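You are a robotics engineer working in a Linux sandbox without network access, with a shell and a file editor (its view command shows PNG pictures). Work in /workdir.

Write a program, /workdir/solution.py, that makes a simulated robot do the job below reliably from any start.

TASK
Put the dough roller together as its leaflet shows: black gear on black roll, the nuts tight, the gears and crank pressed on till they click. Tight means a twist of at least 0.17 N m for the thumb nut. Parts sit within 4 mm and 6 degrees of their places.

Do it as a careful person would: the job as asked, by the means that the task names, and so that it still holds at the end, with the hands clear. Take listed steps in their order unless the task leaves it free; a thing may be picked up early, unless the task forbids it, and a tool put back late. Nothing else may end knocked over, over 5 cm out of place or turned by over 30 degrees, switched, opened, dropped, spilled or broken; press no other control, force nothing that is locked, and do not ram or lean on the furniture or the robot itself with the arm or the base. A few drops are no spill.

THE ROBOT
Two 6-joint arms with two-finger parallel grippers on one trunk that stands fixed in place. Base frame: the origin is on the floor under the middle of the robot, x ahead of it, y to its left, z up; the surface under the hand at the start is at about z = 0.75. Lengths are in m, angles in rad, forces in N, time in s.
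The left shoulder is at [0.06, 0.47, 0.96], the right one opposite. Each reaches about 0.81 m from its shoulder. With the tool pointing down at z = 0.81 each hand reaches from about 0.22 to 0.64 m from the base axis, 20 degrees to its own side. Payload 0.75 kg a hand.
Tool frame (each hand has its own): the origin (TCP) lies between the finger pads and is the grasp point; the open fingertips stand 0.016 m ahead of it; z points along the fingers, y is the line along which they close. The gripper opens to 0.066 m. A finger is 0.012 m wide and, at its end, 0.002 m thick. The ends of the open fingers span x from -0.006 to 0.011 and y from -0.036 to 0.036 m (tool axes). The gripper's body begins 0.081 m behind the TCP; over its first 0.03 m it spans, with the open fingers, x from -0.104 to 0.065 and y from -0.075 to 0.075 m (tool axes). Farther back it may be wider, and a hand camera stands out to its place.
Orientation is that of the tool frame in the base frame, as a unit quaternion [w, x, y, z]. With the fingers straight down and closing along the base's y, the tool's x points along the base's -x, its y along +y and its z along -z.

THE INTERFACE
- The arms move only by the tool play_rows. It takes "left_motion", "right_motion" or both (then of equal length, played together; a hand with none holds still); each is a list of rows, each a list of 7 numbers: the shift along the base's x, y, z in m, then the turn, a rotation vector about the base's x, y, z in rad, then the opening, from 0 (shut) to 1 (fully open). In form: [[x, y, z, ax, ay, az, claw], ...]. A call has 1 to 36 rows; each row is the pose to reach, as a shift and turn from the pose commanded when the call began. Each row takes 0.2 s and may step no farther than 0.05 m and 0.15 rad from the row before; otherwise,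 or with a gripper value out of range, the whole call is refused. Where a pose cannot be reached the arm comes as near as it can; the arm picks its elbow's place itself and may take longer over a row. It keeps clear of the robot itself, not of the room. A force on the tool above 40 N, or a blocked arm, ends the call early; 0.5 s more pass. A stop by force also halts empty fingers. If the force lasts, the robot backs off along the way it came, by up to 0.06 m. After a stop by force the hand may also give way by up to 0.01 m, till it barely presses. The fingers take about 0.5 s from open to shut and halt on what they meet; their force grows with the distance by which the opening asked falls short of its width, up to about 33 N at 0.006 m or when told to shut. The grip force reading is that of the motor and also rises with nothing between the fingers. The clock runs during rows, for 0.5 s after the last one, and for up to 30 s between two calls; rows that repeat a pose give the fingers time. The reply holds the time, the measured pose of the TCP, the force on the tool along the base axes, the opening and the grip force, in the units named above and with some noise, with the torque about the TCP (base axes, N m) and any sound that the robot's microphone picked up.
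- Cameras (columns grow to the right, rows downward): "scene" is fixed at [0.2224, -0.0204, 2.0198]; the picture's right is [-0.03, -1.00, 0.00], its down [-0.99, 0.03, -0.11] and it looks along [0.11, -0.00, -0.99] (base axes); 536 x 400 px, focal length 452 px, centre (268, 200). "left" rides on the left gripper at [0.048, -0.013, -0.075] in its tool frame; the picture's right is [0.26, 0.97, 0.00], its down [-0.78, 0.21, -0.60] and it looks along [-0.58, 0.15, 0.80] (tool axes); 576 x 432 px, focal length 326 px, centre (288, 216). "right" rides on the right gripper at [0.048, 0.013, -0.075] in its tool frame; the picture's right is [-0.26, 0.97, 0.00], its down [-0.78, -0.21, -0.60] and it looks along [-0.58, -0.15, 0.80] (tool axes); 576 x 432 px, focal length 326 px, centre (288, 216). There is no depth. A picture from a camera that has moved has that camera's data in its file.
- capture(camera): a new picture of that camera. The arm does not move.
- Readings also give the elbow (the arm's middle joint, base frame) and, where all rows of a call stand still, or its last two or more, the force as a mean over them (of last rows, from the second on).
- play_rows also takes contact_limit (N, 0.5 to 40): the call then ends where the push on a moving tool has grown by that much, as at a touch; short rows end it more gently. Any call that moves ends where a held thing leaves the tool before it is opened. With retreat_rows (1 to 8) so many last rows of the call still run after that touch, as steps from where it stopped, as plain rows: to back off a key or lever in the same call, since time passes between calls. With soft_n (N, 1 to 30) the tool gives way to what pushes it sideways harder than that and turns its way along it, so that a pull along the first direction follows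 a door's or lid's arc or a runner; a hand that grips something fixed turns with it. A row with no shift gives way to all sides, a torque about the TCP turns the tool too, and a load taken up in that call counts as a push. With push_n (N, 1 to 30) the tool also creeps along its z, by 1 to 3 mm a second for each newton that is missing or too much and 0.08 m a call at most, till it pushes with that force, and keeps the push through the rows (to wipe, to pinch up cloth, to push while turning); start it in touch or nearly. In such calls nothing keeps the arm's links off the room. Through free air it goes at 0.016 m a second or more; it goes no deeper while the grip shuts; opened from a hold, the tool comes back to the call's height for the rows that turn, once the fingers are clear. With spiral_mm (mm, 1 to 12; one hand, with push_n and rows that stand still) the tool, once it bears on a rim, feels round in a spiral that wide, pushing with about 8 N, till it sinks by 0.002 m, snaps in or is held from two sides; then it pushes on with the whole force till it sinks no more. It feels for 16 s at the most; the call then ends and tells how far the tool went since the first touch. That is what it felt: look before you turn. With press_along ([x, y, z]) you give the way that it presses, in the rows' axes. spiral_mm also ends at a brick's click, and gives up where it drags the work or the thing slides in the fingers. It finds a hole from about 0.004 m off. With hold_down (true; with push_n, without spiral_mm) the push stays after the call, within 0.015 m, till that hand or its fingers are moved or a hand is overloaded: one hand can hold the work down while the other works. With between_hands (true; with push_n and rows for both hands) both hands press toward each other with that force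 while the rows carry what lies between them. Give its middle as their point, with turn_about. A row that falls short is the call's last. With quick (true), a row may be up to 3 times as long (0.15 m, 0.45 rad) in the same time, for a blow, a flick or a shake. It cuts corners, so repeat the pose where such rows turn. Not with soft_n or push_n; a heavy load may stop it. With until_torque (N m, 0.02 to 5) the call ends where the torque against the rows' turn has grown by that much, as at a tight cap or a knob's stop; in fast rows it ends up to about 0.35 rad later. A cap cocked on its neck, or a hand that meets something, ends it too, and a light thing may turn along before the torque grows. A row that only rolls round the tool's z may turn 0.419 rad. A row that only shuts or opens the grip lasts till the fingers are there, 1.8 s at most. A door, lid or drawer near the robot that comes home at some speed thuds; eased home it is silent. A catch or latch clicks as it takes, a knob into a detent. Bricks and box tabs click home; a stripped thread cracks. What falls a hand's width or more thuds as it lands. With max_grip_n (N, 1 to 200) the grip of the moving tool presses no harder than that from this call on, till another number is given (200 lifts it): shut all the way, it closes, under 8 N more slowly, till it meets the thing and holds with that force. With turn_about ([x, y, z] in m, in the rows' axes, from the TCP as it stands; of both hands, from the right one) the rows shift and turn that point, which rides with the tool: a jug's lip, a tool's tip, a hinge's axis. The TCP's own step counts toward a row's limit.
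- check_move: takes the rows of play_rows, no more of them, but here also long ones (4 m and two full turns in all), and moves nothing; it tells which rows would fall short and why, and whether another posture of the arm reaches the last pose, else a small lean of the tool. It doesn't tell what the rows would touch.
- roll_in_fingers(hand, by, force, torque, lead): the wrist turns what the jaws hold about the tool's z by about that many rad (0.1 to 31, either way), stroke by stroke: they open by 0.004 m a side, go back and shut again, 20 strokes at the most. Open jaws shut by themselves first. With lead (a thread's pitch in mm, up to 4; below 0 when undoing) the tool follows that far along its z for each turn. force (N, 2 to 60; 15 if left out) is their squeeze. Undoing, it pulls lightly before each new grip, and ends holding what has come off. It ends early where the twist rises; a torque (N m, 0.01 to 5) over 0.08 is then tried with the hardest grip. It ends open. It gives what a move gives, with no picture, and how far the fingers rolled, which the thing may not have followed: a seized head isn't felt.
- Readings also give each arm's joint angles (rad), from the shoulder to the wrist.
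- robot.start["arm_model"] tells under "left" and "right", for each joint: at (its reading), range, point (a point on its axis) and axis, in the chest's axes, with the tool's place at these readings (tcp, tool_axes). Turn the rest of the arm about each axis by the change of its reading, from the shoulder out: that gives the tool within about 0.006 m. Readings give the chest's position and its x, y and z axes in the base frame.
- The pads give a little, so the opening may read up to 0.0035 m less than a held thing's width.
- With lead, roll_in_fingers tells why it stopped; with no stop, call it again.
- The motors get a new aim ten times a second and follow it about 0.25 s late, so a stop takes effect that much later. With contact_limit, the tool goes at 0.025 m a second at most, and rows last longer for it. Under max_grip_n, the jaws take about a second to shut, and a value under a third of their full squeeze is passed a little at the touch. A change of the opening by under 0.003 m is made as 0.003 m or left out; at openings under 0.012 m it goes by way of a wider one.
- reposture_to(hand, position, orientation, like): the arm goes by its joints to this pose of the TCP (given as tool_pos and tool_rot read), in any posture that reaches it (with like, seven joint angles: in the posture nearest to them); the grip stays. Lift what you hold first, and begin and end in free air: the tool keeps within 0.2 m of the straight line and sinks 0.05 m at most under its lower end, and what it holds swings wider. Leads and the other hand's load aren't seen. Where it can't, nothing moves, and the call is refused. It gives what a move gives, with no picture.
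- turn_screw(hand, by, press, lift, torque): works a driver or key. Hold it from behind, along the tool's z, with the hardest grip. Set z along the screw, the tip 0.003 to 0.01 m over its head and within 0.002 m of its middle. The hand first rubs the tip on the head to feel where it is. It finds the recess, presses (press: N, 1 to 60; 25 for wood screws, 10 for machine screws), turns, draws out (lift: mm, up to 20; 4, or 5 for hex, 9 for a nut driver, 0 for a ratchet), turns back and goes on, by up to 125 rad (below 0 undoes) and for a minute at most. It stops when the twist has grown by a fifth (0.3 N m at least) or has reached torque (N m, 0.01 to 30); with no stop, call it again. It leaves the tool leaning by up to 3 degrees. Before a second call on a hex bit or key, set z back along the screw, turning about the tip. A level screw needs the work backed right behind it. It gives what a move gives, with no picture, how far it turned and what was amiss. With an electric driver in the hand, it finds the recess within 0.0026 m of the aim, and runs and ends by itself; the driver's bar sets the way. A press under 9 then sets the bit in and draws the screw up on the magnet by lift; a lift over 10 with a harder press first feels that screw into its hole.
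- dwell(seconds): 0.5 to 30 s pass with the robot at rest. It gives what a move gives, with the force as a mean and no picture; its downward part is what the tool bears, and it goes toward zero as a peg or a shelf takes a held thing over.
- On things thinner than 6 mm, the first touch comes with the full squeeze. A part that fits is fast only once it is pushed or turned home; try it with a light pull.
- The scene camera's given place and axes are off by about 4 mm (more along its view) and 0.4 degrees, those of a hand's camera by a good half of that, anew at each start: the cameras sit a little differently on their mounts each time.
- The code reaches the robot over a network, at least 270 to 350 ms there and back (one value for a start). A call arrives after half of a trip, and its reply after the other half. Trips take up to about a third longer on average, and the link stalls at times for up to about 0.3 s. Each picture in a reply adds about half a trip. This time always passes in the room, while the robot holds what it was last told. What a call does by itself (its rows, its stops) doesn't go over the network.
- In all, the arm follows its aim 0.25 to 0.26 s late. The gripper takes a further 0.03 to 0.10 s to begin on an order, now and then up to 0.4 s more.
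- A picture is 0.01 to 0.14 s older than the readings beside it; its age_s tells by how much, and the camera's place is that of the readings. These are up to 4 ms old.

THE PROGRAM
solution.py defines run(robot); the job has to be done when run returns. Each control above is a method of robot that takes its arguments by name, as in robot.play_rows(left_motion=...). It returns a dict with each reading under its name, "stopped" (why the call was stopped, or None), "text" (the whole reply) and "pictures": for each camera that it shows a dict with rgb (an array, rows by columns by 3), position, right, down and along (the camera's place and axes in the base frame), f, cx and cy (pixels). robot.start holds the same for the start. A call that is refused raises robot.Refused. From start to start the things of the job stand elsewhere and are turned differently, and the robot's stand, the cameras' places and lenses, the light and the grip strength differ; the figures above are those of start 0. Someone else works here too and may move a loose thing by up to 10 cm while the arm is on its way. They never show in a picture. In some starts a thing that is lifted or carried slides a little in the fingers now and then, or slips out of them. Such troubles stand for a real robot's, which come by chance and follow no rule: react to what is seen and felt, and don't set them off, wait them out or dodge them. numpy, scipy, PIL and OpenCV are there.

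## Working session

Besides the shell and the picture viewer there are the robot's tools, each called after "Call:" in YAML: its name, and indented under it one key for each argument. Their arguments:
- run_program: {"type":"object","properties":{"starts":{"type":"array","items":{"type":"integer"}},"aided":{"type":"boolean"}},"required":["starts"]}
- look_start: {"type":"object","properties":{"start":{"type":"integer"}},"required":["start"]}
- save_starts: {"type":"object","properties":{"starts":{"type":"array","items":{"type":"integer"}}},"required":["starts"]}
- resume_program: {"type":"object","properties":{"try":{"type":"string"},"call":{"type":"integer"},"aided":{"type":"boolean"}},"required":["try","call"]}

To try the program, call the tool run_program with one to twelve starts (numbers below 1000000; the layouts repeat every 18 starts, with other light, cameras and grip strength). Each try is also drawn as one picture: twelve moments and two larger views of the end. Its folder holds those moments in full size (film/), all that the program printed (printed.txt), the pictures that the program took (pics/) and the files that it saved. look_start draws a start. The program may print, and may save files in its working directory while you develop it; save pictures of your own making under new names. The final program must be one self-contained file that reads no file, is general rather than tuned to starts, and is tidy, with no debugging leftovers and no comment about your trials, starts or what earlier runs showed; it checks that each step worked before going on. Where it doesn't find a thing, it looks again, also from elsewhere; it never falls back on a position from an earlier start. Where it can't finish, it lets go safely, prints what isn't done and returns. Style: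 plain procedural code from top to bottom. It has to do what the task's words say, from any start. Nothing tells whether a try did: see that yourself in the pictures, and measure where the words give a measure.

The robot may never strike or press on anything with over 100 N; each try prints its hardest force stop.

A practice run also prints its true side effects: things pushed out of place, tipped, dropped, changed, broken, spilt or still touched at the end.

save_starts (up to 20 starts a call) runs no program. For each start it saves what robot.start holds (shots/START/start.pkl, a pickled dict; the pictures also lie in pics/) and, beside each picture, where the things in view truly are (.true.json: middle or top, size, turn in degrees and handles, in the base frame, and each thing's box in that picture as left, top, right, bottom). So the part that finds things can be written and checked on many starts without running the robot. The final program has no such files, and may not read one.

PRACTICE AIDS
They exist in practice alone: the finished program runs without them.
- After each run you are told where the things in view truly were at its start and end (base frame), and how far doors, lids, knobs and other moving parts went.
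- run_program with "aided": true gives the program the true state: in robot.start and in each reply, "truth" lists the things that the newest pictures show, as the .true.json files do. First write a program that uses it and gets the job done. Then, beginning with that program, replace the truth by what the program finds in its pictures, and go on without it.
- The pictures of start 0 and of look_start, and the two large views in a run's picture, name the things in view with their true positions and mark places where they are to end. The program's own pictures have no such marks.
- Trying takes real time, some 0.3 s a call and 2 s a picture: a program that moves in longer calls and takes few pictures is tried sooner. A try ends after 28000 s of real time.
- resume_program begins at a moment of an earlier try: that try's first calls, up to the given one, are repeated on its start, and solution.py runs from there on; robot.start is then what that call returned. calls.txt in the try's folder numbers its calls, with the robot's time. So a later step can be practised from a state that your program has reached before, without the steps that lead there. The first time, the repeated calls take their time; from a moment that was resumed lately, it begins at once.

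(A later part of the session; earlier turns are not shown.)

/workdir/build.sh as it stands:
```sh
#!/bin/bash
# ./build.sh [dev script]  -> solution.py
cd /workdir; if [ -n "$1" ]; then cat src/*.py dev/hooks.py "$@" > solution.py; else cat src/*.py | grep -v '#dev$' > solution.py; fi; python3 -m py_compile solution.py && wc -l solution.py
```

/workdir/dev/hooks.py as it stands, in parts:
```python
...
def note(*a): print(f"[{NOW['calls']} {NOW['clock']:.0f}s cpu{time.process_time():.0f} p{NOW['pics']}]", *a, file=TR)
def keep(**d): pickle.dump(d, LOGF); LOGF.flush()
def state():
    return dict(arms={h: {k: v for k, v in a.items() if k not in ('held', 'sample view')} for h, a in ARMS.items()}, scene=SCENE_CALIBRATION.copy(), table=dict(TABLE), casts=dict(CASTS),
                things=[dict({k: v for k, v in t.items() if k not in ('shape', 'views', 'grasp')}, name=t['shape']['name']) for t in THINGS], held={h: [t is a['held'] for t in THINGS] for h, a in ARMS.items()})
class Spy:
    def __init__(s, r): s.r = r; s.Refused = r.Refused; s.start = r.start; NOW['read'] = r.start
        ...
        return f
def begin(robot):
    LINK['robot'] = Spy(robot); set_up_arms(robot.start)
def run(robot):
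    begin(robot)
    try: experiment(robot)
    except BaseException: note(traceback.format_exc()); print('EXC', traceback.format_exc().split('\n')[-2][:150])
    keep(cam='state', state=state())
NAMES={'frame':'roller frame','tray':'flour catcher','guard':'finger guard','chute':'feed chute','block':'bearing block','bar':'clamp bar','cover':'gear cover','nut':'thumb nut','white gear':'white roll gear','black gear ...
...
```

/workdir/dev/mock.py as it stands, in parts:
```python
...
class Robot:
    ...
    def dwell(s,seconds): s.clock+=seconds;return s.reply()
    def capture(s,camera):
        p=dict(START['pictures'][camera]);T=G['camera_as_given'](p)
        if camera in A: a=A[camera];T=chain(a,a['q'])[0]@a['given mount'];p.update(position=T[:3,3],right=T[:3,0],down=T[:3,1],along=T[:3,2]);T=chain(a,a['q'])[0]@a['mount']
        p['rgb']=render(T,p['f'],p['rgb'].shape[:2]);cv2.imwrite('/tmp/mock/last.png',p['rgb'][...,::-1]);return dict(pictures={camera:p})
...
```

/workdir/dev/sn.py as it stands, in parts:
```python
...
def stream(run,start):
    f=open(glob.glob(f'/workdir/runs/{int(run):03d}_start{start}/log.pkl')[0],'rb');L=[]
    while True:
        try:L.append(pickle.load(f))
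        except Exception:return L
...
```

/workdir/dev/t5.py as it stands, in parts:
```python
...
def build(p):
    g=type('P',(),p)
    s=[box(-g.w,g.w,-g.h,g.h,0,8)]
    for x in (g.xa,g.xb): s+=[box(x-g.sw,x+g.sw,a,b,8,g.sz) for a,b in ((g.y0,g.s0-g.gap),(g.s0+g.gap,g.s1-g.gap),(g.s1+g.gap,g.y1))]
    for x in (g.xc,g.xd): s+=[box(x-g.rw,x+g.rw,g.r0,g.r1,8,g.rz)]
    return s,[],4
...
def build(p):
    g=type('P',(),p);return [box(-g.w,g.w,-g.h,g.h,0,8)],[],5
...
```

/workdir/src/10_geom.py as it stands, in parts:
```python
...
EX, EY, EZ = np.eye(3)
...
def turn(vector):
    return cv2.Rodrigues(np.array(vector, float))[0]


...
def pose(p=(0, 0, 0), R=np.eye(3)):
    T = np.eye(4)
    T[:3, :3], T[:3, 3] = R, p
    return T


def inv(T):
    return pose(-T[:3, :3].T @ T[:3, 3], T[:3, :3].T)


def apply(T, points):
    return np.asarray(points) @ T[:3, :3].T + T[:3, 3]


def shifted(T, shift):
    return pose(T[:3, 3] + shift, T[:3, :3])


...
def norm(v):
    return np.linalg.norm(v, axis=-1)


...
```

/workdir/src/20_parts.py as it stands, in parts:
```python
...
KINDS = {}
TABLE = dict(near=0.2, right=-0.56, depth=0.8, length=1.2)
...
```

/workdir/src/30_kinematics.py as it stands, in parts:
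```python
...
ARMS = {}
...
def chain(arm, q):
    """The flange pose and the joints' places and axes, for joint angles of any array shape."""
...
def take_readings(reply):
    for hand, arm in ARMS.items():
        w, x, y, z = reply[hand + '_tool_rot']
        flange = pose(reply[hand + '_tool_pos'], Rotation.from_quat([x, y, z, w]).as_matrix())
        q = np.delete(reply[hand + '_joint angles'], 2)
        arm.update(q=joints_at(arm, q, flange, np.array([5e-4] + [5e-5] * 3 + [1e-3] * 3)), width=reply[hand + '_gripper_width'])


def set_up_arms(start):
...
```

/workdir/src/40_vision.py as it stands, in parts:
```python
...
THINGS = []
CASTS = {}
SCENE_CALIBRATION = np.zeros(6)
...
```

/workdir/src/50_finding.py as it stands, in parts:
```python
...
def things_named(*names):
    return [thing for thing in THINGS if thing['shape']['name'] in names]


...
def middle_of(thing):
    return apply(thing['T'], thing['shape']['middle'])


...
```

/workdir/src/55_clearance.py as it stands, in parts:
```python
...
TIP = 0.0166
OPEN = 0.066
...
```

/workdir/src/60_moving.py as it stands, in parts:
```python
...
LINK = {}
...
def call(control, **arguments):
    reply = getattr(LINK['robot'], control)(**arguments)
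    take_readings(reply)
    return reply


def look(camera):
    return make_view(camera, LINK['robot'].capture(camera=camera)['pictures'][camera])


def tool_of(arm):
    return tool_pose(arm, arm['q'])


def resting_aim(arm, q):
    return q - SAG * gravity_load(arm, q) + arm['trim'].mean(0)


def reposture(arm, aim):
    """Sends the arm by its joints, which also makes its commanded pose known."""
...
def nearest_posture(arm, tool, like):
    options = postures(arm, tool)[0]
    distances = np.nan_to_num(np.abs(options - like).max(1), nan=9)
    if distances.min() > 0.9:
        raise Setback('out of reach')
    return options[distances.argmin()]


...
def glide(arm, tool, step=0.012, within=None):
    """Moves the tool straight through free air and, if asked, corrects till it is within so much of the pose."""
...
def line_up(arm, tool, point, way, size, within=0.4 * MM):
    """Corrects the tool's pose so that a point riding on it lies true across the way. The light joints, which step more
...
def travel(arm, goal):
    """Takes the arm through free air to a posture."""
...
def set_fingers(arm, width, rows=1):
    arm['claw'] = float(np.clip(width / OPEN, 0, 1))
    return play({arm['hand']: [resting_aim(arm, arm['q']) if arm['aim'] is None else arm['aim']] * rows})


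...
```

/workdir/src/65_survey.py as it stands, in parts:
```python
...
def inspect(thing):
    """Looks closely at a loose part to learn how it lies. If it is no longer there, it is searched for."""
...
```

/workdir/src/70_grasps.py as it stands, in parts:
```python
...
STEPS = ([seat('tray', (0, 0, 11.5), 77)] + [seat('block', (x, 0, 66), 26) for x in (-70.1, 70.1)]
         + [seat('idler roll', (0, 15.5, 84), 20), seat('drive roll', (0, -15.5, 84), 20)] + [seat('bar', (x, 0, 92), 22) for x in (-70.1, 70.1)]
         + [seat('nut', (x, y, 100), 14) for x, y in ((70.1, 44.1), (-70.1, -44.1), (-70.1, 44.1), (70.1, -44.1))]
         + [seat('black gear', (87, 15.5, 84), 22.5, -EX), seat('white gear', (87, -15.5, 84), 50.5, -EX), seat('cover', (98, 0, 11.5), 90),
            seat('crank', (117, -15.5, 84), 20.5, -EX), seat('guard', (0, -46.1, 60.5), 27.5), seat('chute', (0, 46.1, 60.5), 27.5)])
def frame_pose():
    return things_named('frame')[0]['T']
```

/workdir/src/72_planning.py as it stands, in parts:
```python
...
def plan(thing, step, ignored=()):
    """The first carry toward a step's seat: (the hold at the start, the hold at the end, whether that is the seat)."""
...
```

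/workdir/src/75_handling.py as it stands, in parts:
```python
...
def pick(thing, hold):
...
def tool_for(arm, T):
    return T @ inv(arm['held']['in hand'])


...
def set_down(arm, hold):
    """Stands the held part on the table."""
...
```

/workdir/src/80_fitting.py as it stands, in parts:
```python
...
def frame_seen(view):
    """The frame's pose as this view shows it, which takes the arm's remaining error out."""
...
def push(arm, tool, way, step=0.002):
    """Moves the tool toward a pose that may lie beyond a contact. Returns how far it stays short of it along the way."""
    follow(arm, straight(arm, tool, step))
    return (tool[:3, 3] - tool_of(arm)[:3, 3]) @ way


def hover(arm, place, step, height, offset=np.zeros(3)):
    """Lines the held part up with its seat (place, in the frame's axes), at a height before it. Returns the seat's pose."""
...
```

View /workdir/runs/014_start9/film.png

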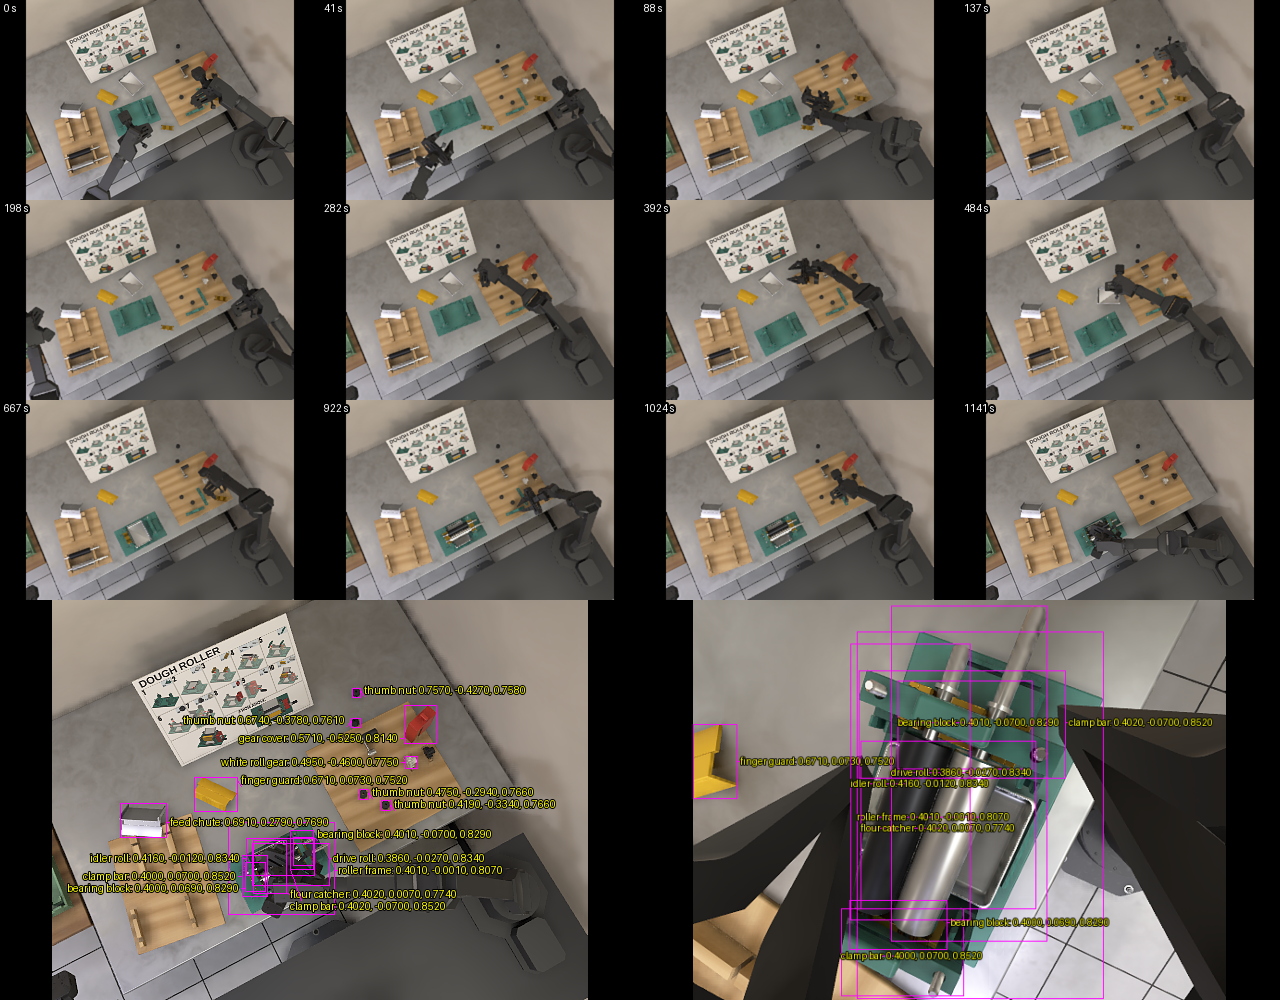

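```bash
cd /workdir; for s in 6 7; do echo == $s; grep -v "stock\|line_up\|sight\| frame \[" runs/014_start$s/trace.txt | cut -c1-170 | sed 's/ cpu[0-9]* p[0-9]*//'; done; python3 dev/sn.py 14 9 157-194,373-378,439-480 380
```

```text
== 6
[67 195s] missing []
[72 239s] inspect block 0.7 at [357. -96. 761.] up [-0.    0.01  1.  ] err [-2. -0. -2.] tilt 0
[80 260s]   at grasp [ 0.46 -0.95 -0.28] 
[81 261s]   grip 22.6 of 23.0
[83 264s]   held 0.67 [400] 1 [-1.82  0.06 -0.36 -0.68  0.28 -0.04] 22.6
[85 270s]   held 0.6 [403] 5 [-0.16 -0.78  0.09  1.92 -0.16 -0.02] 22.6
[87 275s]   down 0.003 [ 1.58 -0.36  5.48]
[104 315s]   grip 24.8 of 24.8
[105 316s]   grip 24.8 of 24.8
[105 316s]   drag [-107.01  -50.      0.      0.      0.01   -1.99] [0. 0. 0.] [[-0.3, -1.0, 0.2], [0.2, -0.7, 0.6]]
[106 320s]   drag [-68.26 -30.89   0.     0.     0.01  -0.15] [-5.24 -1.65  0.  ] [[6.4, -0.9, 0.5], [9.3, 9.3, 0.0]]
[107 324s]   drag [-26.21 -10.19   0.     0.     0.01   0.95] [-8.05 -1.58  0.  ] [[8.5, -0.2, -0.3], [7.0, 6.6, -0.8]]
[108 327s]   drag [-1.66 -0.43  0.    0.    0.01 -0.07] [-9.37 -1.92  0.  ] [[8.8, 1.4, 0.2], [8.9, 4.5, -0.2]]
[129 380s] frame refit [0.66 0.53 0.67 0.77 0.75 0.77] [14.3  25.1   5.95  4.99  1.23  4.47] at [402.   9. 807.] up [0. 0. 1.] err [-3. -0.  0.] tilt 0
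[133 391s] inspect tray 0.69 at [ 561. -214.  766.] up [-0.01 -0.01  1.  ] err [-3.  0. -1.] tilt 0
[133 391s] PLAN 0 tray ('right', array([-12. ,  61.3,  12. ]), array([-0.01, -0.01, -1.  ]), array([ 0., -0., -1.]), True)
[140 409s]   at grasp [ 0.18 -0.21 -0.24] 
[141 410s]   grip 2.8 of 1.4
[143 413s]   held 0.57 [40] 5 [-1.45  0.89 -3.42 -4.   -5.5   0.03] 1.9
[145 419s]   held 0.67 [37] 1 [ 2.52  1.09 -6.67 -5.13  5.8  -0.57] 1.9
[151 429s]   held 0.77 [38] 1 [ 0.42  0.18 -2.01 -1.42  2.02  0.24] 1.9
[158 442s]   entry [0. 0. 0.] -1.1 [-1.01 -0.57 -1.11]
[159 445s]   lower 53 -1.8
[160 447s]   lower 35 0.4
[161 450s]   lower 17 2.3
[162 453s]   lower 2 5.9
[163 455s]   harder 4.3
[164 457s]   lower -4 4.2
[170 467s]   seat 0.74 [106 397] [-1.18 -1.39 -1.54 -0.1  -0.33  0.86] truth (array([-1. , -1. ,  0.5]), 0, None)
[174 476s] inspect block 0.78 at [ 338. -260.  771.] up [ 0.   -0.01  1.  ] err [-4.  0.  0.] tilt 0
[174 476s] PLAN 1 block ('right', array([ 0.,  0., 18.]), array([-0.6 , -0.39, -0.7 ]), array([ 0.71, -0.01, -0.71]), True)
[180 487s]   at grasp [ 0.17 -0.13 -0.11] 
[181 489s]   grip 22.6 of 23.0
[183 492s]   held 0.72 [343] 1 [ 0.08 -0.36 -0.47  0.58 -0.78  0.11] 22.6
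[185 500s]   held 0.76 [345] 1 [-0.01  0.27  0.07 -0.44  0.13 -0.37] 22.6
[192 511s]   held 0.76 [344] 1 [-0.02 -0.01 -0.    0.01 -0.04  0.07] 22.6
[195 517s]   entry [0. 0. 0.] -0.2 [-0.7  -0.58 -0.18]
[196 520s]   lower 2 0.9
[197 522s]   lower -4 2.9
[203 533s]   seat 0.7 [429 429] [-0.42  0.45 -0.56  0.04  0.71 -0.12] truth (array([0.1, 0.4, 0. ]), 0, None)
[207 545s] inspect block 0.65 at [ 500. -558.  765.] up [-0.01  0.    1.  ] err [-4. -0.  2.] tilt 0
[207 545s] PLAN 2 block ('right', array([ 0.,  0., 18.]), array([ 0., -0., -1.]), array([ 0., -0., -1.]), True)
[213 558s]   at grasp [ 0.12 -0.51  0.28] 
[214 559s]   grip 22.6 of 23.0
[216 562s]   held 0.59 [400] 1 [-0.99 -0.65 -0.97  1.21  0.37 -0.07] 22.6
[218 568s]   held 0.63 [398] 1 [ 0.24  0.63 -0.16 -1.36  0.14  0.43] 22.6
[228 584s]   held 0.64 [346] 1 [ 0.46 -0.31  0.05  1.08  1.56  1.31] 22.9
[238 600s]   held 0.64 [339] 1 [ 1.45 -0.3  -0.    1.31  0.5   2.21] 23.2
[248 618s]   entry [0. 0. 0.] 6.8 [0.9  3.35 6.92]
[250 620s]   held 0.63 [395] 1 [ 0.4   0.09  0.09 -1.12 -2.21 -3.89] 22.6
[260 636s]   held 0.63 [394] 1 [ 0.03  0.17 -0.03 -0.39 -0.   -0.05] 22.6
[270 655s]   entry [0. 0. 0.] 1.7 [0.17 0.42 1.67]
[271 658s]   lower 2 4.9
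[272 660s]   harder 7.0
[273 662s]   lower -4 6.0
[279 671s]   seat 0.69 [403 437] [-1.84  2.61  3.2  -0.24 -0.24  1.23] truth (array([-1.1,  2.7, -0. ]), 0, None)
[285 688s] inspect idler roll 0.69 at [436. 345. 777.] up [-0.01  0.33  0.94] err [-2. -4. -2.] tilt 90
[285 688s] PLAN 3 idler roll None
== 7
[21 62s] play_rows None right hand out of reach, approached as far as the arm can: row 14 (row 14: the arm would meet the robot's body; short by 0.036 m and 0.07 
[24 67s] play_rows None right hand out of reach, approached as far as the arm can: row 9 (row 9: the arm can't take that pose from this posture; short by 0.009 m 
[60 165s] missing []
[78 230s]   grip 25.0 of 24.8
[79 232s]   grip 25.0 of 24.8
[79 232s]   drag [-62.31 -45.     0.     0.01   0.01   3.98] [0. 0. 0.] [[0.8, -0.8, 0.1], [3.0, 4.6, 1.8]]
[80 235s]   drag [-27.89 -21.16   0.     0.01   0.01   1.37] [-4.9  -4.35  0.  ] [[0.3, 7.7, -1.0], [3.8, 4.7, 1.1]]
[81 239s]   drag [-5.48 -1.07  0.    0.01  0.01  1.01] [-9.28 -5.21  0.  ] [[10.0, 1.4, 0.7], [8.1, 8.1, -0.6]]
[82 242s]   drag [-1.26 -0.39  0.    0.01  0.01 -0.09] [-10.28  -5.52   0.  ] [[9.4, 3.0, 0.7], [7.4, 6.8, 1.0]]
[104 296s] frame refit [0.67 0.71 0.66 0.66 0.69 0.76] [0.28 1.97 2.86 4.82 1.54 1.3 ] at [403.  12. 807.] up [0. 0. 1.] err [0. 4. 0.] tilt 0
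[108 310s] inspect tray 0.61 at [ 571. -191.  766.] up [ 0.03 -0.    1.  ] err [ 1.  5. -1.] tilt 0
[108 310s] PLAN 0 tray ('right', array([-12. ,  61.3,  12. ]), array([ 0.03, -0.  , -1.  ]), array([ 0., -0., -1.]), True)
[117 332s]   at grasp [-0.54  0.12  0.23] 
[118 333s]   grip 2.9 of 1.4
[120 336s]   held 0.61 [57] 5 [ 2.59 -1.83  3.1   5.02  9.35  0.03] 1.9
[122 343s]   held 0.67 [56] 1 [-0.67 -0.44  0.39  1.02 -0.17  0.3 ] 1.9
[130 355s]   held 0.65 [56] 1 [-0.28 -0.1  -0.09  0.43  0.54  0.37] 1.9
[134 363s]   entry [0. 0. 0.] 4.7 [0.96 2.11 4.75]
[136 365s]   held 0.7 [56] 1 [-0.12 -0.01 -0.09  0.14  0.26  0.16] 1.9
[140 372s]   entry [0. 0. 0.] 0.5 [0.05 0.18 0.5 ]
[141 375s]   lower 53 1.1
[142 378s]   lower 35 1.5
[143 381s]   lower 17 0.4
[144 384s]   lower 2 6.6
[145 386s]   harder 8.9
[146 388s]   lower -4 9.5
[147 391s]   harder 11.9
[153 399s]   seat 0.69 [190 446] [-3.22 -0.98  1.86  0.36  5.06  0.18] truth (array([-3. , -1.1,  0.5]), 1, None)
[157 407s] inspect block 0.78 at [ 291. -174.  771.] up [-0.01 -0.    1.  ] err [1. 4. 0.] tilt 0
[157 407s] PLAN 1 block ('right', array([ 0.,  0., 18.]), array([-0.4 ,  0.3 , -0.87]), array([ 0.25,  0.43, -0.87]), False)
[166 428s]   at grasp [-0.53 -0.64 -0.36] 
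[167 430s]   grip 22.8 of 23.0
[169 433s]   held 0.65 [324] 1 [-0.57 -0.1  -0.76  0.49  0.   -0.01] 22.8
[171 440s]   held 0.62 [330] 1 [ 0.36 -0.17  1.29  0.1  -0.62 -0.05] 22.8
[173 445s]   down 0.003 [0.5  1.67 3.29]
[181 466s] inspect block 0.64 at [291. 161. 763.] up [0.01 0.01 1.  ] err [-4.  1. -0.] tilt 0
[181 466s] PLAN 1 block ('left', array([ 0.,  0., 18.]), array([-0., -0., -1.]), array([ 0., -0., -1.]), True)
[187 477s]   at grasp [-0.07 -0.2   0.2 ] 
[188 478s]   grip 22.8 of 23.0
[190 482s]   held 0.68 [342] 1 [ 0.19  0.07 -0.61  0.04  0.25 -0.14] 22.8
[193 496s]   held 0.57 [402] 5 [-0.14  0.05  0.07 -0.04 -0.41  0.09] 22.8
[200 507s]   held 0.58 [401] 1 [ 0.01 -0.01  0.03  0.04  0.06 -0.  ] 22.8
[202 512s]   entry [0. 0. 0.] -0.9 [-0.6   0.3  -0.92]
[203 514s]   lower 2 1.0
[204 516s]   lower -4 4.2
[210 525s]   seat 0.63 [342 434] [ 0.38  0.52 -0.17 -0.09  0.05  0.05] truth (array([1. , 1.1, 0. ]), 0, None)
[216 546s] inspect block 0.65 at [ 726. -280.  764.] up [-0.01  0.    1.  ] err [2. 6. 1.] tilt 0
[216 546s] PLAN 2 block ('right', array([ 7.,  0., 21.]), array([ 0.5 ,  0.03, -0.87]), array([ 0.02,  0.5 , -0.87]), True)
[232 578s]   at grasp [ 0.6  -0.47  0.65] 
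[233 580s]   grip 19.4 of 20.2
[234 582s] play_rows stopped in row 7 (right hand): the held thing left the tool; the commanded pose is now the measured one stopped in row 7 (right hand): the 
[234 582s] SETBACK stopped: stopped in row 7 (right hand): the held thing left the tool; the commanded pose is now the measured one
23
```

View /workdir/pics/m.png

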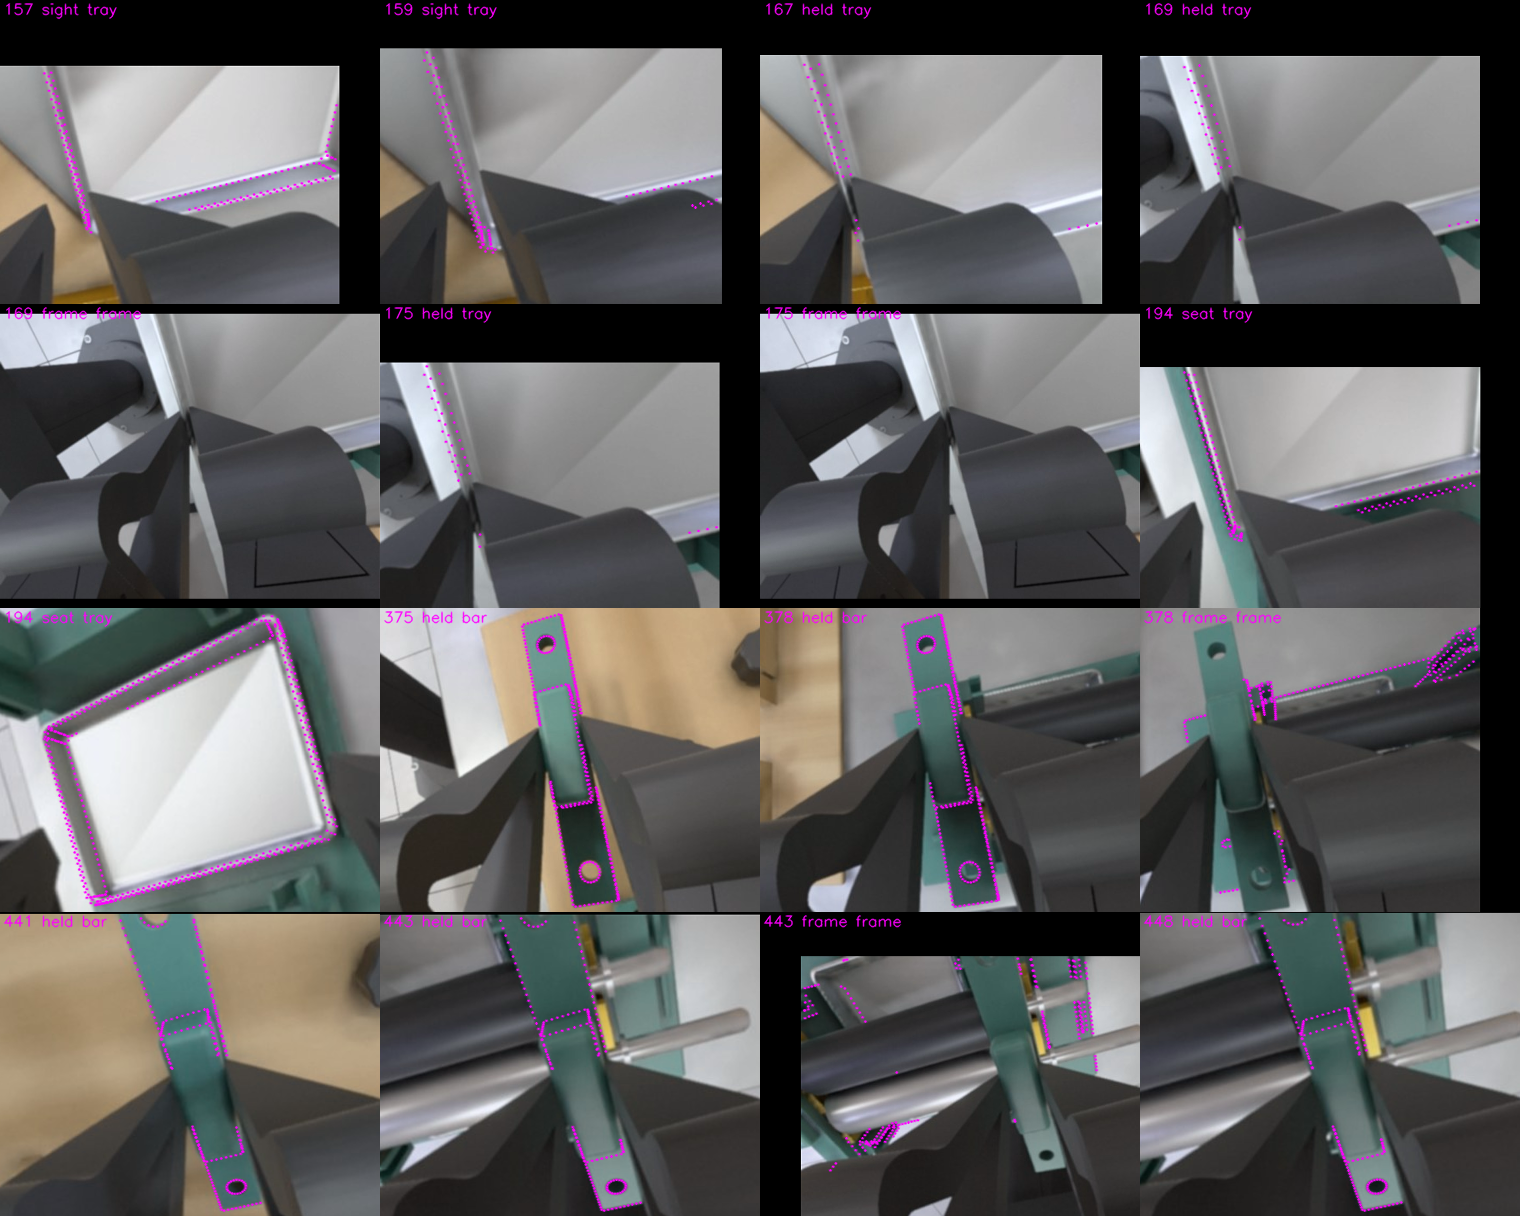

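```bash
cd /workdir
cat >> dev/hooks.py <<'E'
def restore(blob):
    import base64, zlib
    s = pickle.loads(zlib.decompress(base64.b64decode(blob))); NOW['calls'] = s['call']; s = s['state']
    SCENE_CALIBRATION[:] = s['scene']; TABLE.update(s['table']); CASTS.update(s['casts'])
    for t in s['things']: THINGS.append(dict(t, shape=KINDS[t['name']], views=[]))
    for h, a in ARMS.items():
        a.update(s['arms'][h]); a['aim'] = None
        a['held'] = next((t for t, k in zip(THINGS, s['held'][h]) if k), None)
        if a['held']: a['held']['grasp'] = dict(opening=a['held']['gripped'] + 0.01)
    take_readings(LINK['robot'].start)
    for h, a in ARMS.items():
        w = a['width']; a['width'] = OPEN; q = a['q']; a['sample view'] = dict(look(h), image=None); a['width'] = w
E
sed -i "s/def begin(robot):/def begin(robot):\n    if 'left' not in robot.start['pictures']: robot.start['pictures'] = dict(robot.start['pictures'], **{h: robot.capture(camera=h)['pictures'][h] for h in ('left', 'right')})/" dev/hooks.py
cat > dev/res.sh <<'E'
#!/bin/bash
# res.sh RUN START CALL script... : build with the state saved at that call
cd /workdir; python3 - "$1" "$2" "$3" > /tmp/blob.py <<'P'
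import sys,pickle,zlib,base64;sys.path.insert(0,'dev');from sn import stream
L=[l for l in stream(*sys.argv[1:3]) if 'state' in l and l.get('call')==int(sys.argv[3])]
print('BLOB=%r'%base64.b64encode(zlib.compress(pickle.dumps(dict(call=L[-1]['call'],state=L[-1]['state'])))))
P
shift 3; ./build.sh /tmp/blob.py "$@"
E
chmod +x dev/res.sh; head -12 runs/014_start9/calls.txt; tail -3 runs/014_start9/calls.txt; grep line_up runs/014_start9/trace.txt | awk '{printf "%s/%s ", $6,$7}'; ls runs/014_start9
```

```text
1 1.1 s reposture_to
2 3.7 s reposture_to
3 5.0 s reposture_to
4 6.7 s reposture_to
5 7.0 s capture
6 11.4 s play_rows
7 11.8 s capture
8 19.1 s play_rows
9 19.6 s capture
10 24.4 s play_rows
11 24.9 s capture
12 33.3 s play_rows
478 1136.2 s capture
479 1140.1 s play_rows
480 1140.5 s capture
1/0.73 2/0.66 3/0.48 4/0.52 6/0.56 2/1.19 7/1.55 3/0.37 7/1.88 2/0.41 2/1.01 5/0.39 3/0.59 7/0.64 4/0.44 2/0.42 3/0.43 5/0.51 0/0.66 7/1.31 7/1.64 3/0.51 1/0.86 2/0.67 3/0.46 4/0.42 4/0.22 7/0.81 calls.txt
film
film.png
log.pkl
pics
printed.txt
solution.py
trace.txt
```

```bash
cd /workdir; python3 - <<'E'
s=open('dev/hooks.py').read()
a=s.index('def begin(robot):');b=s.index('def run(robot):')
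s=s[:a]+'''def begin(robot):
    LINK['robot'] = r = Spy(robot)
    if 'BLOB' in globals():
        import base64, zlib
        s = pickle.loads(zlib.decompress(base64.b64decode(BLOB))); NOW['calls'] = s['call']; s = s['state']
        start = r.dwell(seconds=0.5); set_up_arms(dict(start, pictures={h: r.capture(camera=h)['pictures'][h] for h in ('left', 'right')}))
        SCENE_CALIBRATION[:] = s['scene']; TABLE.update(s['table']); CASTS.update(s['casts'])
        for t in s['things']: THINGS.append(dict(t, shape=KINDS[t['name']], views=[]))
        for h, a in ARMS.items():
            a.update(s['arms'][h]); a['aim'] = None
            a['held'] = next((t for t, k in zip(THINGS, s['held'][h]) if k), None)
        take_readings(start)
        for h, a in ARMS.items():
            w = a['width']; a['width'] = OPEN; a['sample view'] = dict(look(h), image=None); a['width'] = w
        for step, k in zip(STEPS, s.get('steps', [])): step['thing'] = None if k is None else THINGS[k]
    else: set_up_arms(robot.start)
'''+s[b:s.index('def restore(blob)')]
s=s.replace("{k: v for k, v in t.items() if k not in ('shape', 'views', 'grasp')}","{k: v for k, v in t.items() if k not in ('shape', 'views')}").replace("for h, a in ARMS.items()})\nclass","for h, a in ARMS.items()},\n                steps=[next((k for k, t in enumerate(THINGS) if t is step['thing']), None) for step in STEPS])\nclass")
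s+='''def pic(tag, hand):
    v = look(hand); im = (255 * (np.clip((v['image'] / 15.) ** 2 - 8, 0, 255) / 255) ** 0.8).astype(np.uint8)
    keep(cam='snap', tag=tag, call=NOW['calls'], jpg=cv2.imencode('.jpg', im, [cv2.IMWRITE_JPEG_QUALITY, 88])[1], uv=np.zeros((0, 2))); return v
def in_frame(arm): return apply(inv(frame_pose()), tool_of(arm)[:3, 3]) * 1000
def felt(arm): r = NOW['read']; h = arm['hand']; return f"F {r[h + '_contact_force']} T {r[h + '_torque']} w {r[h + '_gripper_width']} g {r[h + '_grasp_force']}"
def truths(name): return [(np.round(np.array(t['centre']) * 1000, 1), {k: v for k, v in t.items() if k not in ('centre', 'name', 'size', 'box', 'boxes', 'top')}) for t in NOW['truth'] or [] if NAMES[name] in t['name']]
def fetch(step, i):
    for attempt in range(4):
        try:
            thing = min([t for t in things_named(step['name']) if t['state'] == 'loose'], key=lambda t: norm(middle_of(t) - frame_pose()[:3, 3]))
            inspect(thing)
            r = plan(thing, step)
            note('PLAN', i, step['name'], r and (r[0]['arm']['hand'], r[0]['grasp']['point'] * 1000, r[0]['tool'][:3, 2], r[1]['tool'][:3, 2], r[2]))
            if not r: return None, None
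            arm = r[0]['arm']; pick(thing, r[0])
            if r[2]: return arm, r[1]
            set_down(arm, r[1])
        except Setback as e:
            note('SETBACK', e)
'''
open('dev/hooks.py','w').write(s)
E
cat > dev/x3.py <<'E'
def experiment(robot):
    step = STEPS[7]
    arm, hold = fetch(step, 7); thing = arm['held']
    hold = dict(hold, T=shifted(hold['T'], -step['entry'] * EZ))
    place = inv(frame_pose()) @ hold['T']
    travel(arm, nearest_posture(arm, tool_for(arm, shifted(hold['T'], EZ * (step['entry'] + 0.013))), hold['q']))
    T, way = hover(arm, place, step, step['entry'] + 0.003)
    keep(cam='state', state=state(), call=NOW['calls'], tag='hover'); note('HOVER', in_frame(arm), (tool_for(arm, T)[2, 3] - 0.75) * 1000, arm['q'])
    for d in (0.002, 0.006):
        short = push(arm, tool_for(arm, shifted(T, -way * (step['entry'] - d))), way)
        note('push', d, short * 1000, in_frame(arm), felt(arm))
    pic('nut', arm['hand']); note(truths('nut'))
    for k in range(8):
        r = call('roll_in_fingers', hand=arm['hand'], by=6.28 if k < 2 else 15, force=15, torque=0.22, lead=1.0)
        note('rolled', in_frame(arm), felt(arm), arm['q']); pic('nut', arm['hand']); note([t for t in truths('nut') if t[0][2] > 800])
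        if 'twist' in r['text'] and k > 3: break
E
dev/res.sh 14 9 480 dev/x3.py
```

```text
2213 solution.py
```

Call:
resume_program:
  try: "014_start9"
  call: 480
  aided: true

```text
start 9: the program ran to its end; ended at 1292 s after 50 calls; force stops 0; side effects: none; picture: runs/015_start9/film.png
truly, at the start (base frame, m): roller frame middle [0.504, -0.018, 0.807], turned -95.0 degrees; flour catcher middle [0.681, -0.084, 0.759], turned 106.0 degrees; finger guard middle [0.671, 0.073, 0.752], turned 37.0 degrees; feed chute middle [0.691, 0.279, 0.769], turned -121.0 degrees; bearing block middle [0.366, -0.484, 0.771], turned -37.0 degrees; clamp bar middle [0.371, -0.324, 0.768], turned -4.0 degrees; bearing block middle [0.36, -0.144, 0.763], turned 147.0 degrees; clamp bar middle [0.425, -0.4, 0.768], turned -90.0 degrees; drive roll middle [0.387, 0.31, 0.779], turned 172.0 degrees; idler roll middle [0.45, 0.316, 0.779], turned 172.0 degrees; gear cover middle [0.571, -0.525, 0.814], turned -163.0 degrees; thumb nut middle [0.475, -0.294, 0.766], turned -80.0 degrees; thumb nut middle [0.757, -0.427, 0.758], turned 11.0 degrees; thumb nut middle [0.419, -0.334, 0.766], turned 20.0 degrees; thumb nut middle [0.674, -0.378, 0.761], turned -29.0 degrees; white roll gear middle [0.495, -0.46, 0.775], turned 180.0 degrees
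truly, at the end (base frame, m): roller frame middle [0.401, -0.001, 0.807], turned -90.0 degrees; flour catcher middle [0.401, 0.007, 0.774], turned 90.0 degrees; finger guard middle [0.671, 0.073, 0.752], turned 37.0 degrees; feed chute middle [0.691, 0.279, 0.769], turned -121.0 degrees; bearing block middle [0.4, -0.07, 0.829], turned 90.0 degrees; clamp bar middle [0.4, 0.07, 0.852], turned -90.0 degrees; bearing block middle [0.4, 0.069, 0.829], turned -90.0 degrees; clamp bar middle [0.4, -0.071, 0.852], turned 90.0 degrees; drive roll middle [0.385, -0.027, 0.834], turned 0.0 degrees; idler roll middle [0.416, -0.012, 0.834], turned 0.0 degrees; gear cover middle [0.571, -0.525, 0.814], turned -163.0 degrees; thumb nut middle [0.445, -0.071, 0.864], turned -32.0 degrees; thumb nut middle [0.757, -0.427, 0.758], turned 11.0 degrees; thumb nut middle [0.419, -0.334, 0.766], turned 20.0 degrees; thumb nut middle [0.674, -0.378, 0.761], turned -29.0 degrees; white roll gear middle [0.495, -0.46, 0.775], turned -171.0 degrees
```

```bash
cd /workdir; cut -c1-420 runs/015_start9/trace.txt | sed 's/ cpu[0-9]* p[0-9]*//'; python3 dev/sn.py 15 9 490-600 300; head -5 runs/015_start9/calls.txt; tail -2 runs/015_start9/calls.txt
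```

```text
[481 1142s] dwell None 
[490 1155s] inspect nut 0.65 at [ 474. -298.  766.] up [-0.02 -0.03  1.  ] err [-1. -4. -0.] tilt 0
[490 1155s] PLAN 7 nut ('right', array([ 0.,  0., 11.]), array([-0., -0., -1.]), array([ 0., -0., -1.]), True)
[492 1159s]   sight 0.66 143 [ 0.18  0.41 -0.53]
[494 1162s]   sight 0.62 178 [ 0.12  0.46 -0.26]
[495 1164s]   line_up 1 0.62
[497 1168s]   at grasp [ 0.35 -0.03 -0.39] 
[498 1170s]   grip 23.8 of 24.0
[500 1173s]   held 0.62 [141] 1 [ 0.38 -0.14  0.38 -1.23  5.06  0.  ] 23.8
[502 1178s]   held 0.66 [136] 1 [-0.09 -0.06  0.3   0.46  0.46 -0.05] 23.8
[502 1178s]   frame [0.57] [266] [-0.35  0.39 -0.03 -0.05 -0.02  0.02]
[509 1192s]   line_up 6 0.56
[510 1192s]   held 0.67 [138] 1 [ 0.06 -0.05  0.05  0.14  0.29 -0.02] 23.8
[510 1192s]   frame [0.57] [273] [-0.3   0.02 -0.05 -0.18  0.1   0.07]
[511 1194s]   line_up 1 0.36
[511 1194s] HOVER [ 68.36  45.08 137.71] 120.91833353156967 [ 0.84  0.91  0.72 -0.09  1.59  2.45]
[512 1197s] push 0.002 4.091049321874674 [ 67.3   45.12 137.06] F [-2.1, -2.2, -0.1] T [-0.01, 0.03, 0.0] w 0.0238 g 33.0
[513 1199s] push 0.006 3.2218696424964732 [ 68.27  45.21 132.19] F [-1.7, -1.9, -0.4] T [-0.01, 0.06, -0.02] w 0.0238 g 32.9
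[514 1199s] [(array([445., -68., 872.]), {'yaw': -179.0, 'tilt': 6, 'foot_top_z': [0.862, 0.881]}), (array([ 757., -427.,  758.]), {'yaw': 11.0, 'tilt': 0, 'foot_top_z': [0.75, 0.767]}), (array([ 419., -334.,  766.]), {'yaw': 20.0, 'tilt': 0, 'foot_top_z': [0.758, 0.775]}), (array([ 674., -378.,  761.]), {'yaw': -29.0, 'tilt': 42, 'foot_top_z': [0.744, 0.778]})]
[515 1266s] roll_in_fingers the force on the tool changed by as much as was asked; the commanded pose is now the measured one stopped: the force on the tool changed by as much as was asked; the commanded pose is now the measured one | fingers rolled: 3.683 | strokes: 4
[515 1266s] rolled [ 65.13  46.29 155.46] F [6.0, 7.0, 1.9] T [-0.08, 0.07, 0.02] w 0.0655 g 0.0 [ 0.85  0.93  0.61 -0.12  1.68  2.41]
[516 1266s] [(array([445., -71., 864.]), {'yaw': -32.0, 'tilt': 0, 'foot_top_z': [0.855, 0.872]})]
[517 1272s] roll_in_fingers the jaws are shut, and hold nothing fingers rolled: 0.0 | strokes: 0 | stopped: the jaws are shut, and hold nothing
[517 1272s] rolled [ 65.71  45.63 152.  ] F [5.4, 7.2, 1.1] T [-0.05, 0.09, -0.01] w 0.0 g 25.7 [ 0.85  0.91  0.65 -0.12  1.64  2.42]
[518 1272s] [(array([445., -71., 864.]), {'yaw': -32.0, 'tilt': 0, 'foot_top_z': [0.855, 0.872]})]
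[519 1276s] roll_in_fingers the jaws are shut, and hold nothing fingers rolled: 0.0 | strokes: 0 | stopped: the jaws are shut, and hold nothing
[519 1276s] rolled [ 65.94  45.31 156.5 ] F [-2.2, -3.0, -1.7] T [0.04, -0.12, 0.03] w 0.0 g 25.5 [ 0.85  0.91  0.64 -0.12  1.66  2.42]
[520 1276s] [(array([445., -71., 864.]), {'yaw': -32.0, 'tilt': 0, 'foot_top_z': [0.855, 0.872]})]
[521 1279s] roll_in_fingers the jaws are shut, and hold nothing fingers rolled: 0.0 | strokes: 0 | stopped: the jaws are shut, and hold nothing
[521 1279s] rolled [ 65.54  45.52 157.81] F [-1.3, -1.0, -0.4] T [0.12, -0.12, -0.01] w 0.0 g 25.4 [ 0.85  0.91  0.64 -0.12  1.66  2.42]
[522 1279s] [(array([445., -71., 864.]), {'yaw': -32.0, 'tilt': 0, 'foot_top_z': [0.855, 0.872]})]
[523 1282s] roll_in_fingers the jaws are shut, and hold nothing fingers rolled: 0.0 | strokes: 0 | stopped: the jaws are shut, and hold nothing
[523 1282s] rolled [ 65.45  45.72 158.62] F [-1.0, -0.8, -1.8] T [0.06, -0.04, 0.03] w 0.0 g 25.5 [ 0.85  0.91  0.64 -0.12  1.66  2.42]
[524 1282s] [(array([445., -71., 864.]), {'yaw': -32.0, 'tilt': 0, 'foot_top_z': [0.855, 0.872]})]
[525 1285s] roll_in_fingers the jaws are shut, and hold nothing fingers rolled: 0.0 | strokes: 0 | stopped: the jaws are shut, and hold nothing
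[525 1285s] rolled [ 64.95  45.74 159.41] F [-0.9, 0.0, -1.1] T [0.06, -0.09, 0.02] w 0.0 g 25.9 [ 0.86  0.91  0.64 -0.12  1.66  2.42]
[526 1285s] [(array([445., -71., 864.]), {'yaw': -32.0, 'tilt': 0, 'foot_top_z': [0.855, 0.872]})]
[527 1288s] roll_in_fingers the jaws are shut, and hold nothing fingers rolled: 0.0 | strokes: 0 | stopped: the jaws are shut, and hold nothing
[527 1288s] rolled [ 64.93  45.95 160.23] F [-0.4, 0.5, -0.3] T [0.05, -0.05, 0.01] w 0.0 g 25.6 [ 0.85  0.91  0.64 -0.12  1.66  2.42]
[528 1288s] [(array([445., -71., 864.]), {'yaw': -32.0, 'tilt': 0, 'foot_top_z': [0.855, 0.872]})]
[529 1291s] roll_in_fingers the jaws are shut, and hold nothing fingers rolled: 0.0 | strokes: 0 | stopped: the jaws are shut, and hold nothing
[529 1291s] rolled [ 64.64  45.67 160.71] F [0.8, 0.4, -1.1] T [-0.01, -0.05, -0.01] w 0.0 g 25.9 [ 0.86  0.91  0.64 -0.12  1.66  2.42]
[530 1291s] [(array([445., -71., 864.]), {'yaw': -32.0, 'tilt': 0, 'foot_top_z': [0.855, 0.872]})]
18
1 1.1 s reposture_to
2 3.7 s reposture_to
3 5.0 s reposture_to
4 6.7 s reposture_to
5 7.0 s capture
529 1291.2 s roll_in_fingers
530 1291.6 s capture
```

View /workdir/pics/m.png

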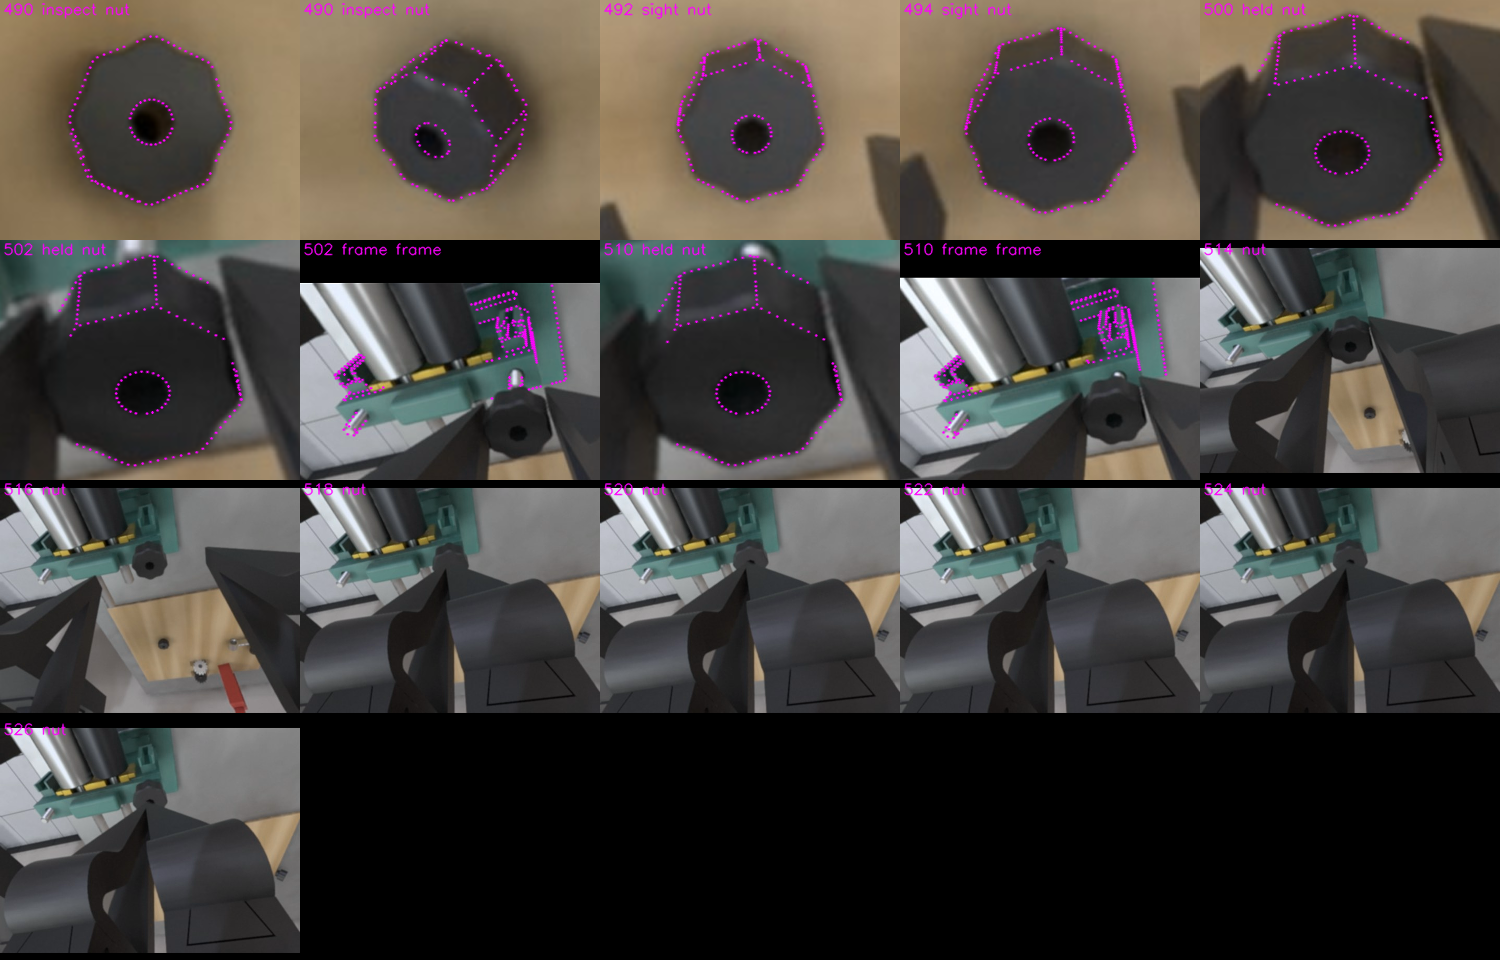

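```bash
cd /workdir; cat > dev/x4.py <<'E'
def roll(arm, angle, step=0.41, **options):
    if arm['aim'] is None: reposture(arm, resting_aim(arm, arm['q']))
    axis = chain(arm, arm['aim'])[0][:3, 2]
    rows = [[0, 0, 0] + (axis * a).tolist() + [arm['claw']] for a in np.linspace(0, angle, int(abs(angle) / step) + 2)[1:]]
    arm['aim'] = arm['aim'] + (0, 0, 0, 0, 0, angle * arm['side'])
    reply = call('play_rows', **{arm['hand'] + '_motion': rows}, **options)
    if reply['stopped'] or 'short' in reply['text']: arm['aim'] = None
    return reply
def experiment(robot):
    step = STEPS[7]; arm = ARMS['right']; thing = arm['held']; arm['held'] = None; thing['state'] = 'fixed'
    thing['T'] = frame_pose() @ shifted(step['T'], 0.005 * EZ)
    arm['claw'] = 0.034 / OPEN
    def nut(): return [t for t in truths('nut') if t[0][2] > 800]
    frame = frame_seen(look('right'))
    R = tool_of(arm)[:3, :3]; R = turn(np.cross(R[:, 2], -EZ)) @ R
    height = 0.005
    def at(h): return pose(apply(frame @ step['T'], (0, 0, h + 0.004 + TIP + 0.003)), R)
    glide(arm, at(0.025)); q = arm['q'].copy(); roll(arm, -2.7 - q[5]); R = tool_of(arm)[:3, :3]; R = turn(np.cross(R[:, 2], -EZ)) @ R
    note('after roll', in_frame(arm), arm['q'])
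    line_up(arm, at(0.02), at(0.02)[:3, 3], -EZ, 0.03); glide(arm, at(height), 0.005, 0.001); pic('nut', 'right'); note('ready', in_frame(arm), nut())
    for k in range(12):
        set_fingers(arm, 0, 1); note('shut', in_frame(arm), felt(arm))
        keep(cam='state', state=state(), call=NOW['calls'])
        for j in range(2):
            r = roll(arm, 2.7, until_torque=0.12); note('  turned', in_frame(arm), felt(arm), arm['q'][5], None if arm['aim'] is None else arm['aim'][5])
            if r['stopped']: break
        pic('nut', 'right'); note(nut())
        if r['stopped']:
            for j in range(8):
                roll(arm, 0.02); note('   creep', felt(arm), arm['q'][5], arm['aim'][5])
                if abs(NOW['read']['right_torque'][2]) > 0.3: break
            pic('nut', 'right'); note(nut())
            if j < 7: break
        set_fingers(arm, 0.034, 1); roll(arm, -2.7 - arm['q'][5]); note('back', in_frame(arm), felt(arm))
        height -= 0.0008
        glide(arm, at(max(height, 0)), 0.005, 0.001)
    set_fingers(arm, 0.034, 1); glide(arm, at(0.03)); pic('nut', 'right'); note(nut())
E
dev/res.sh 15 9 516 dev/x4.py
```

```text
2234 solution.py
```

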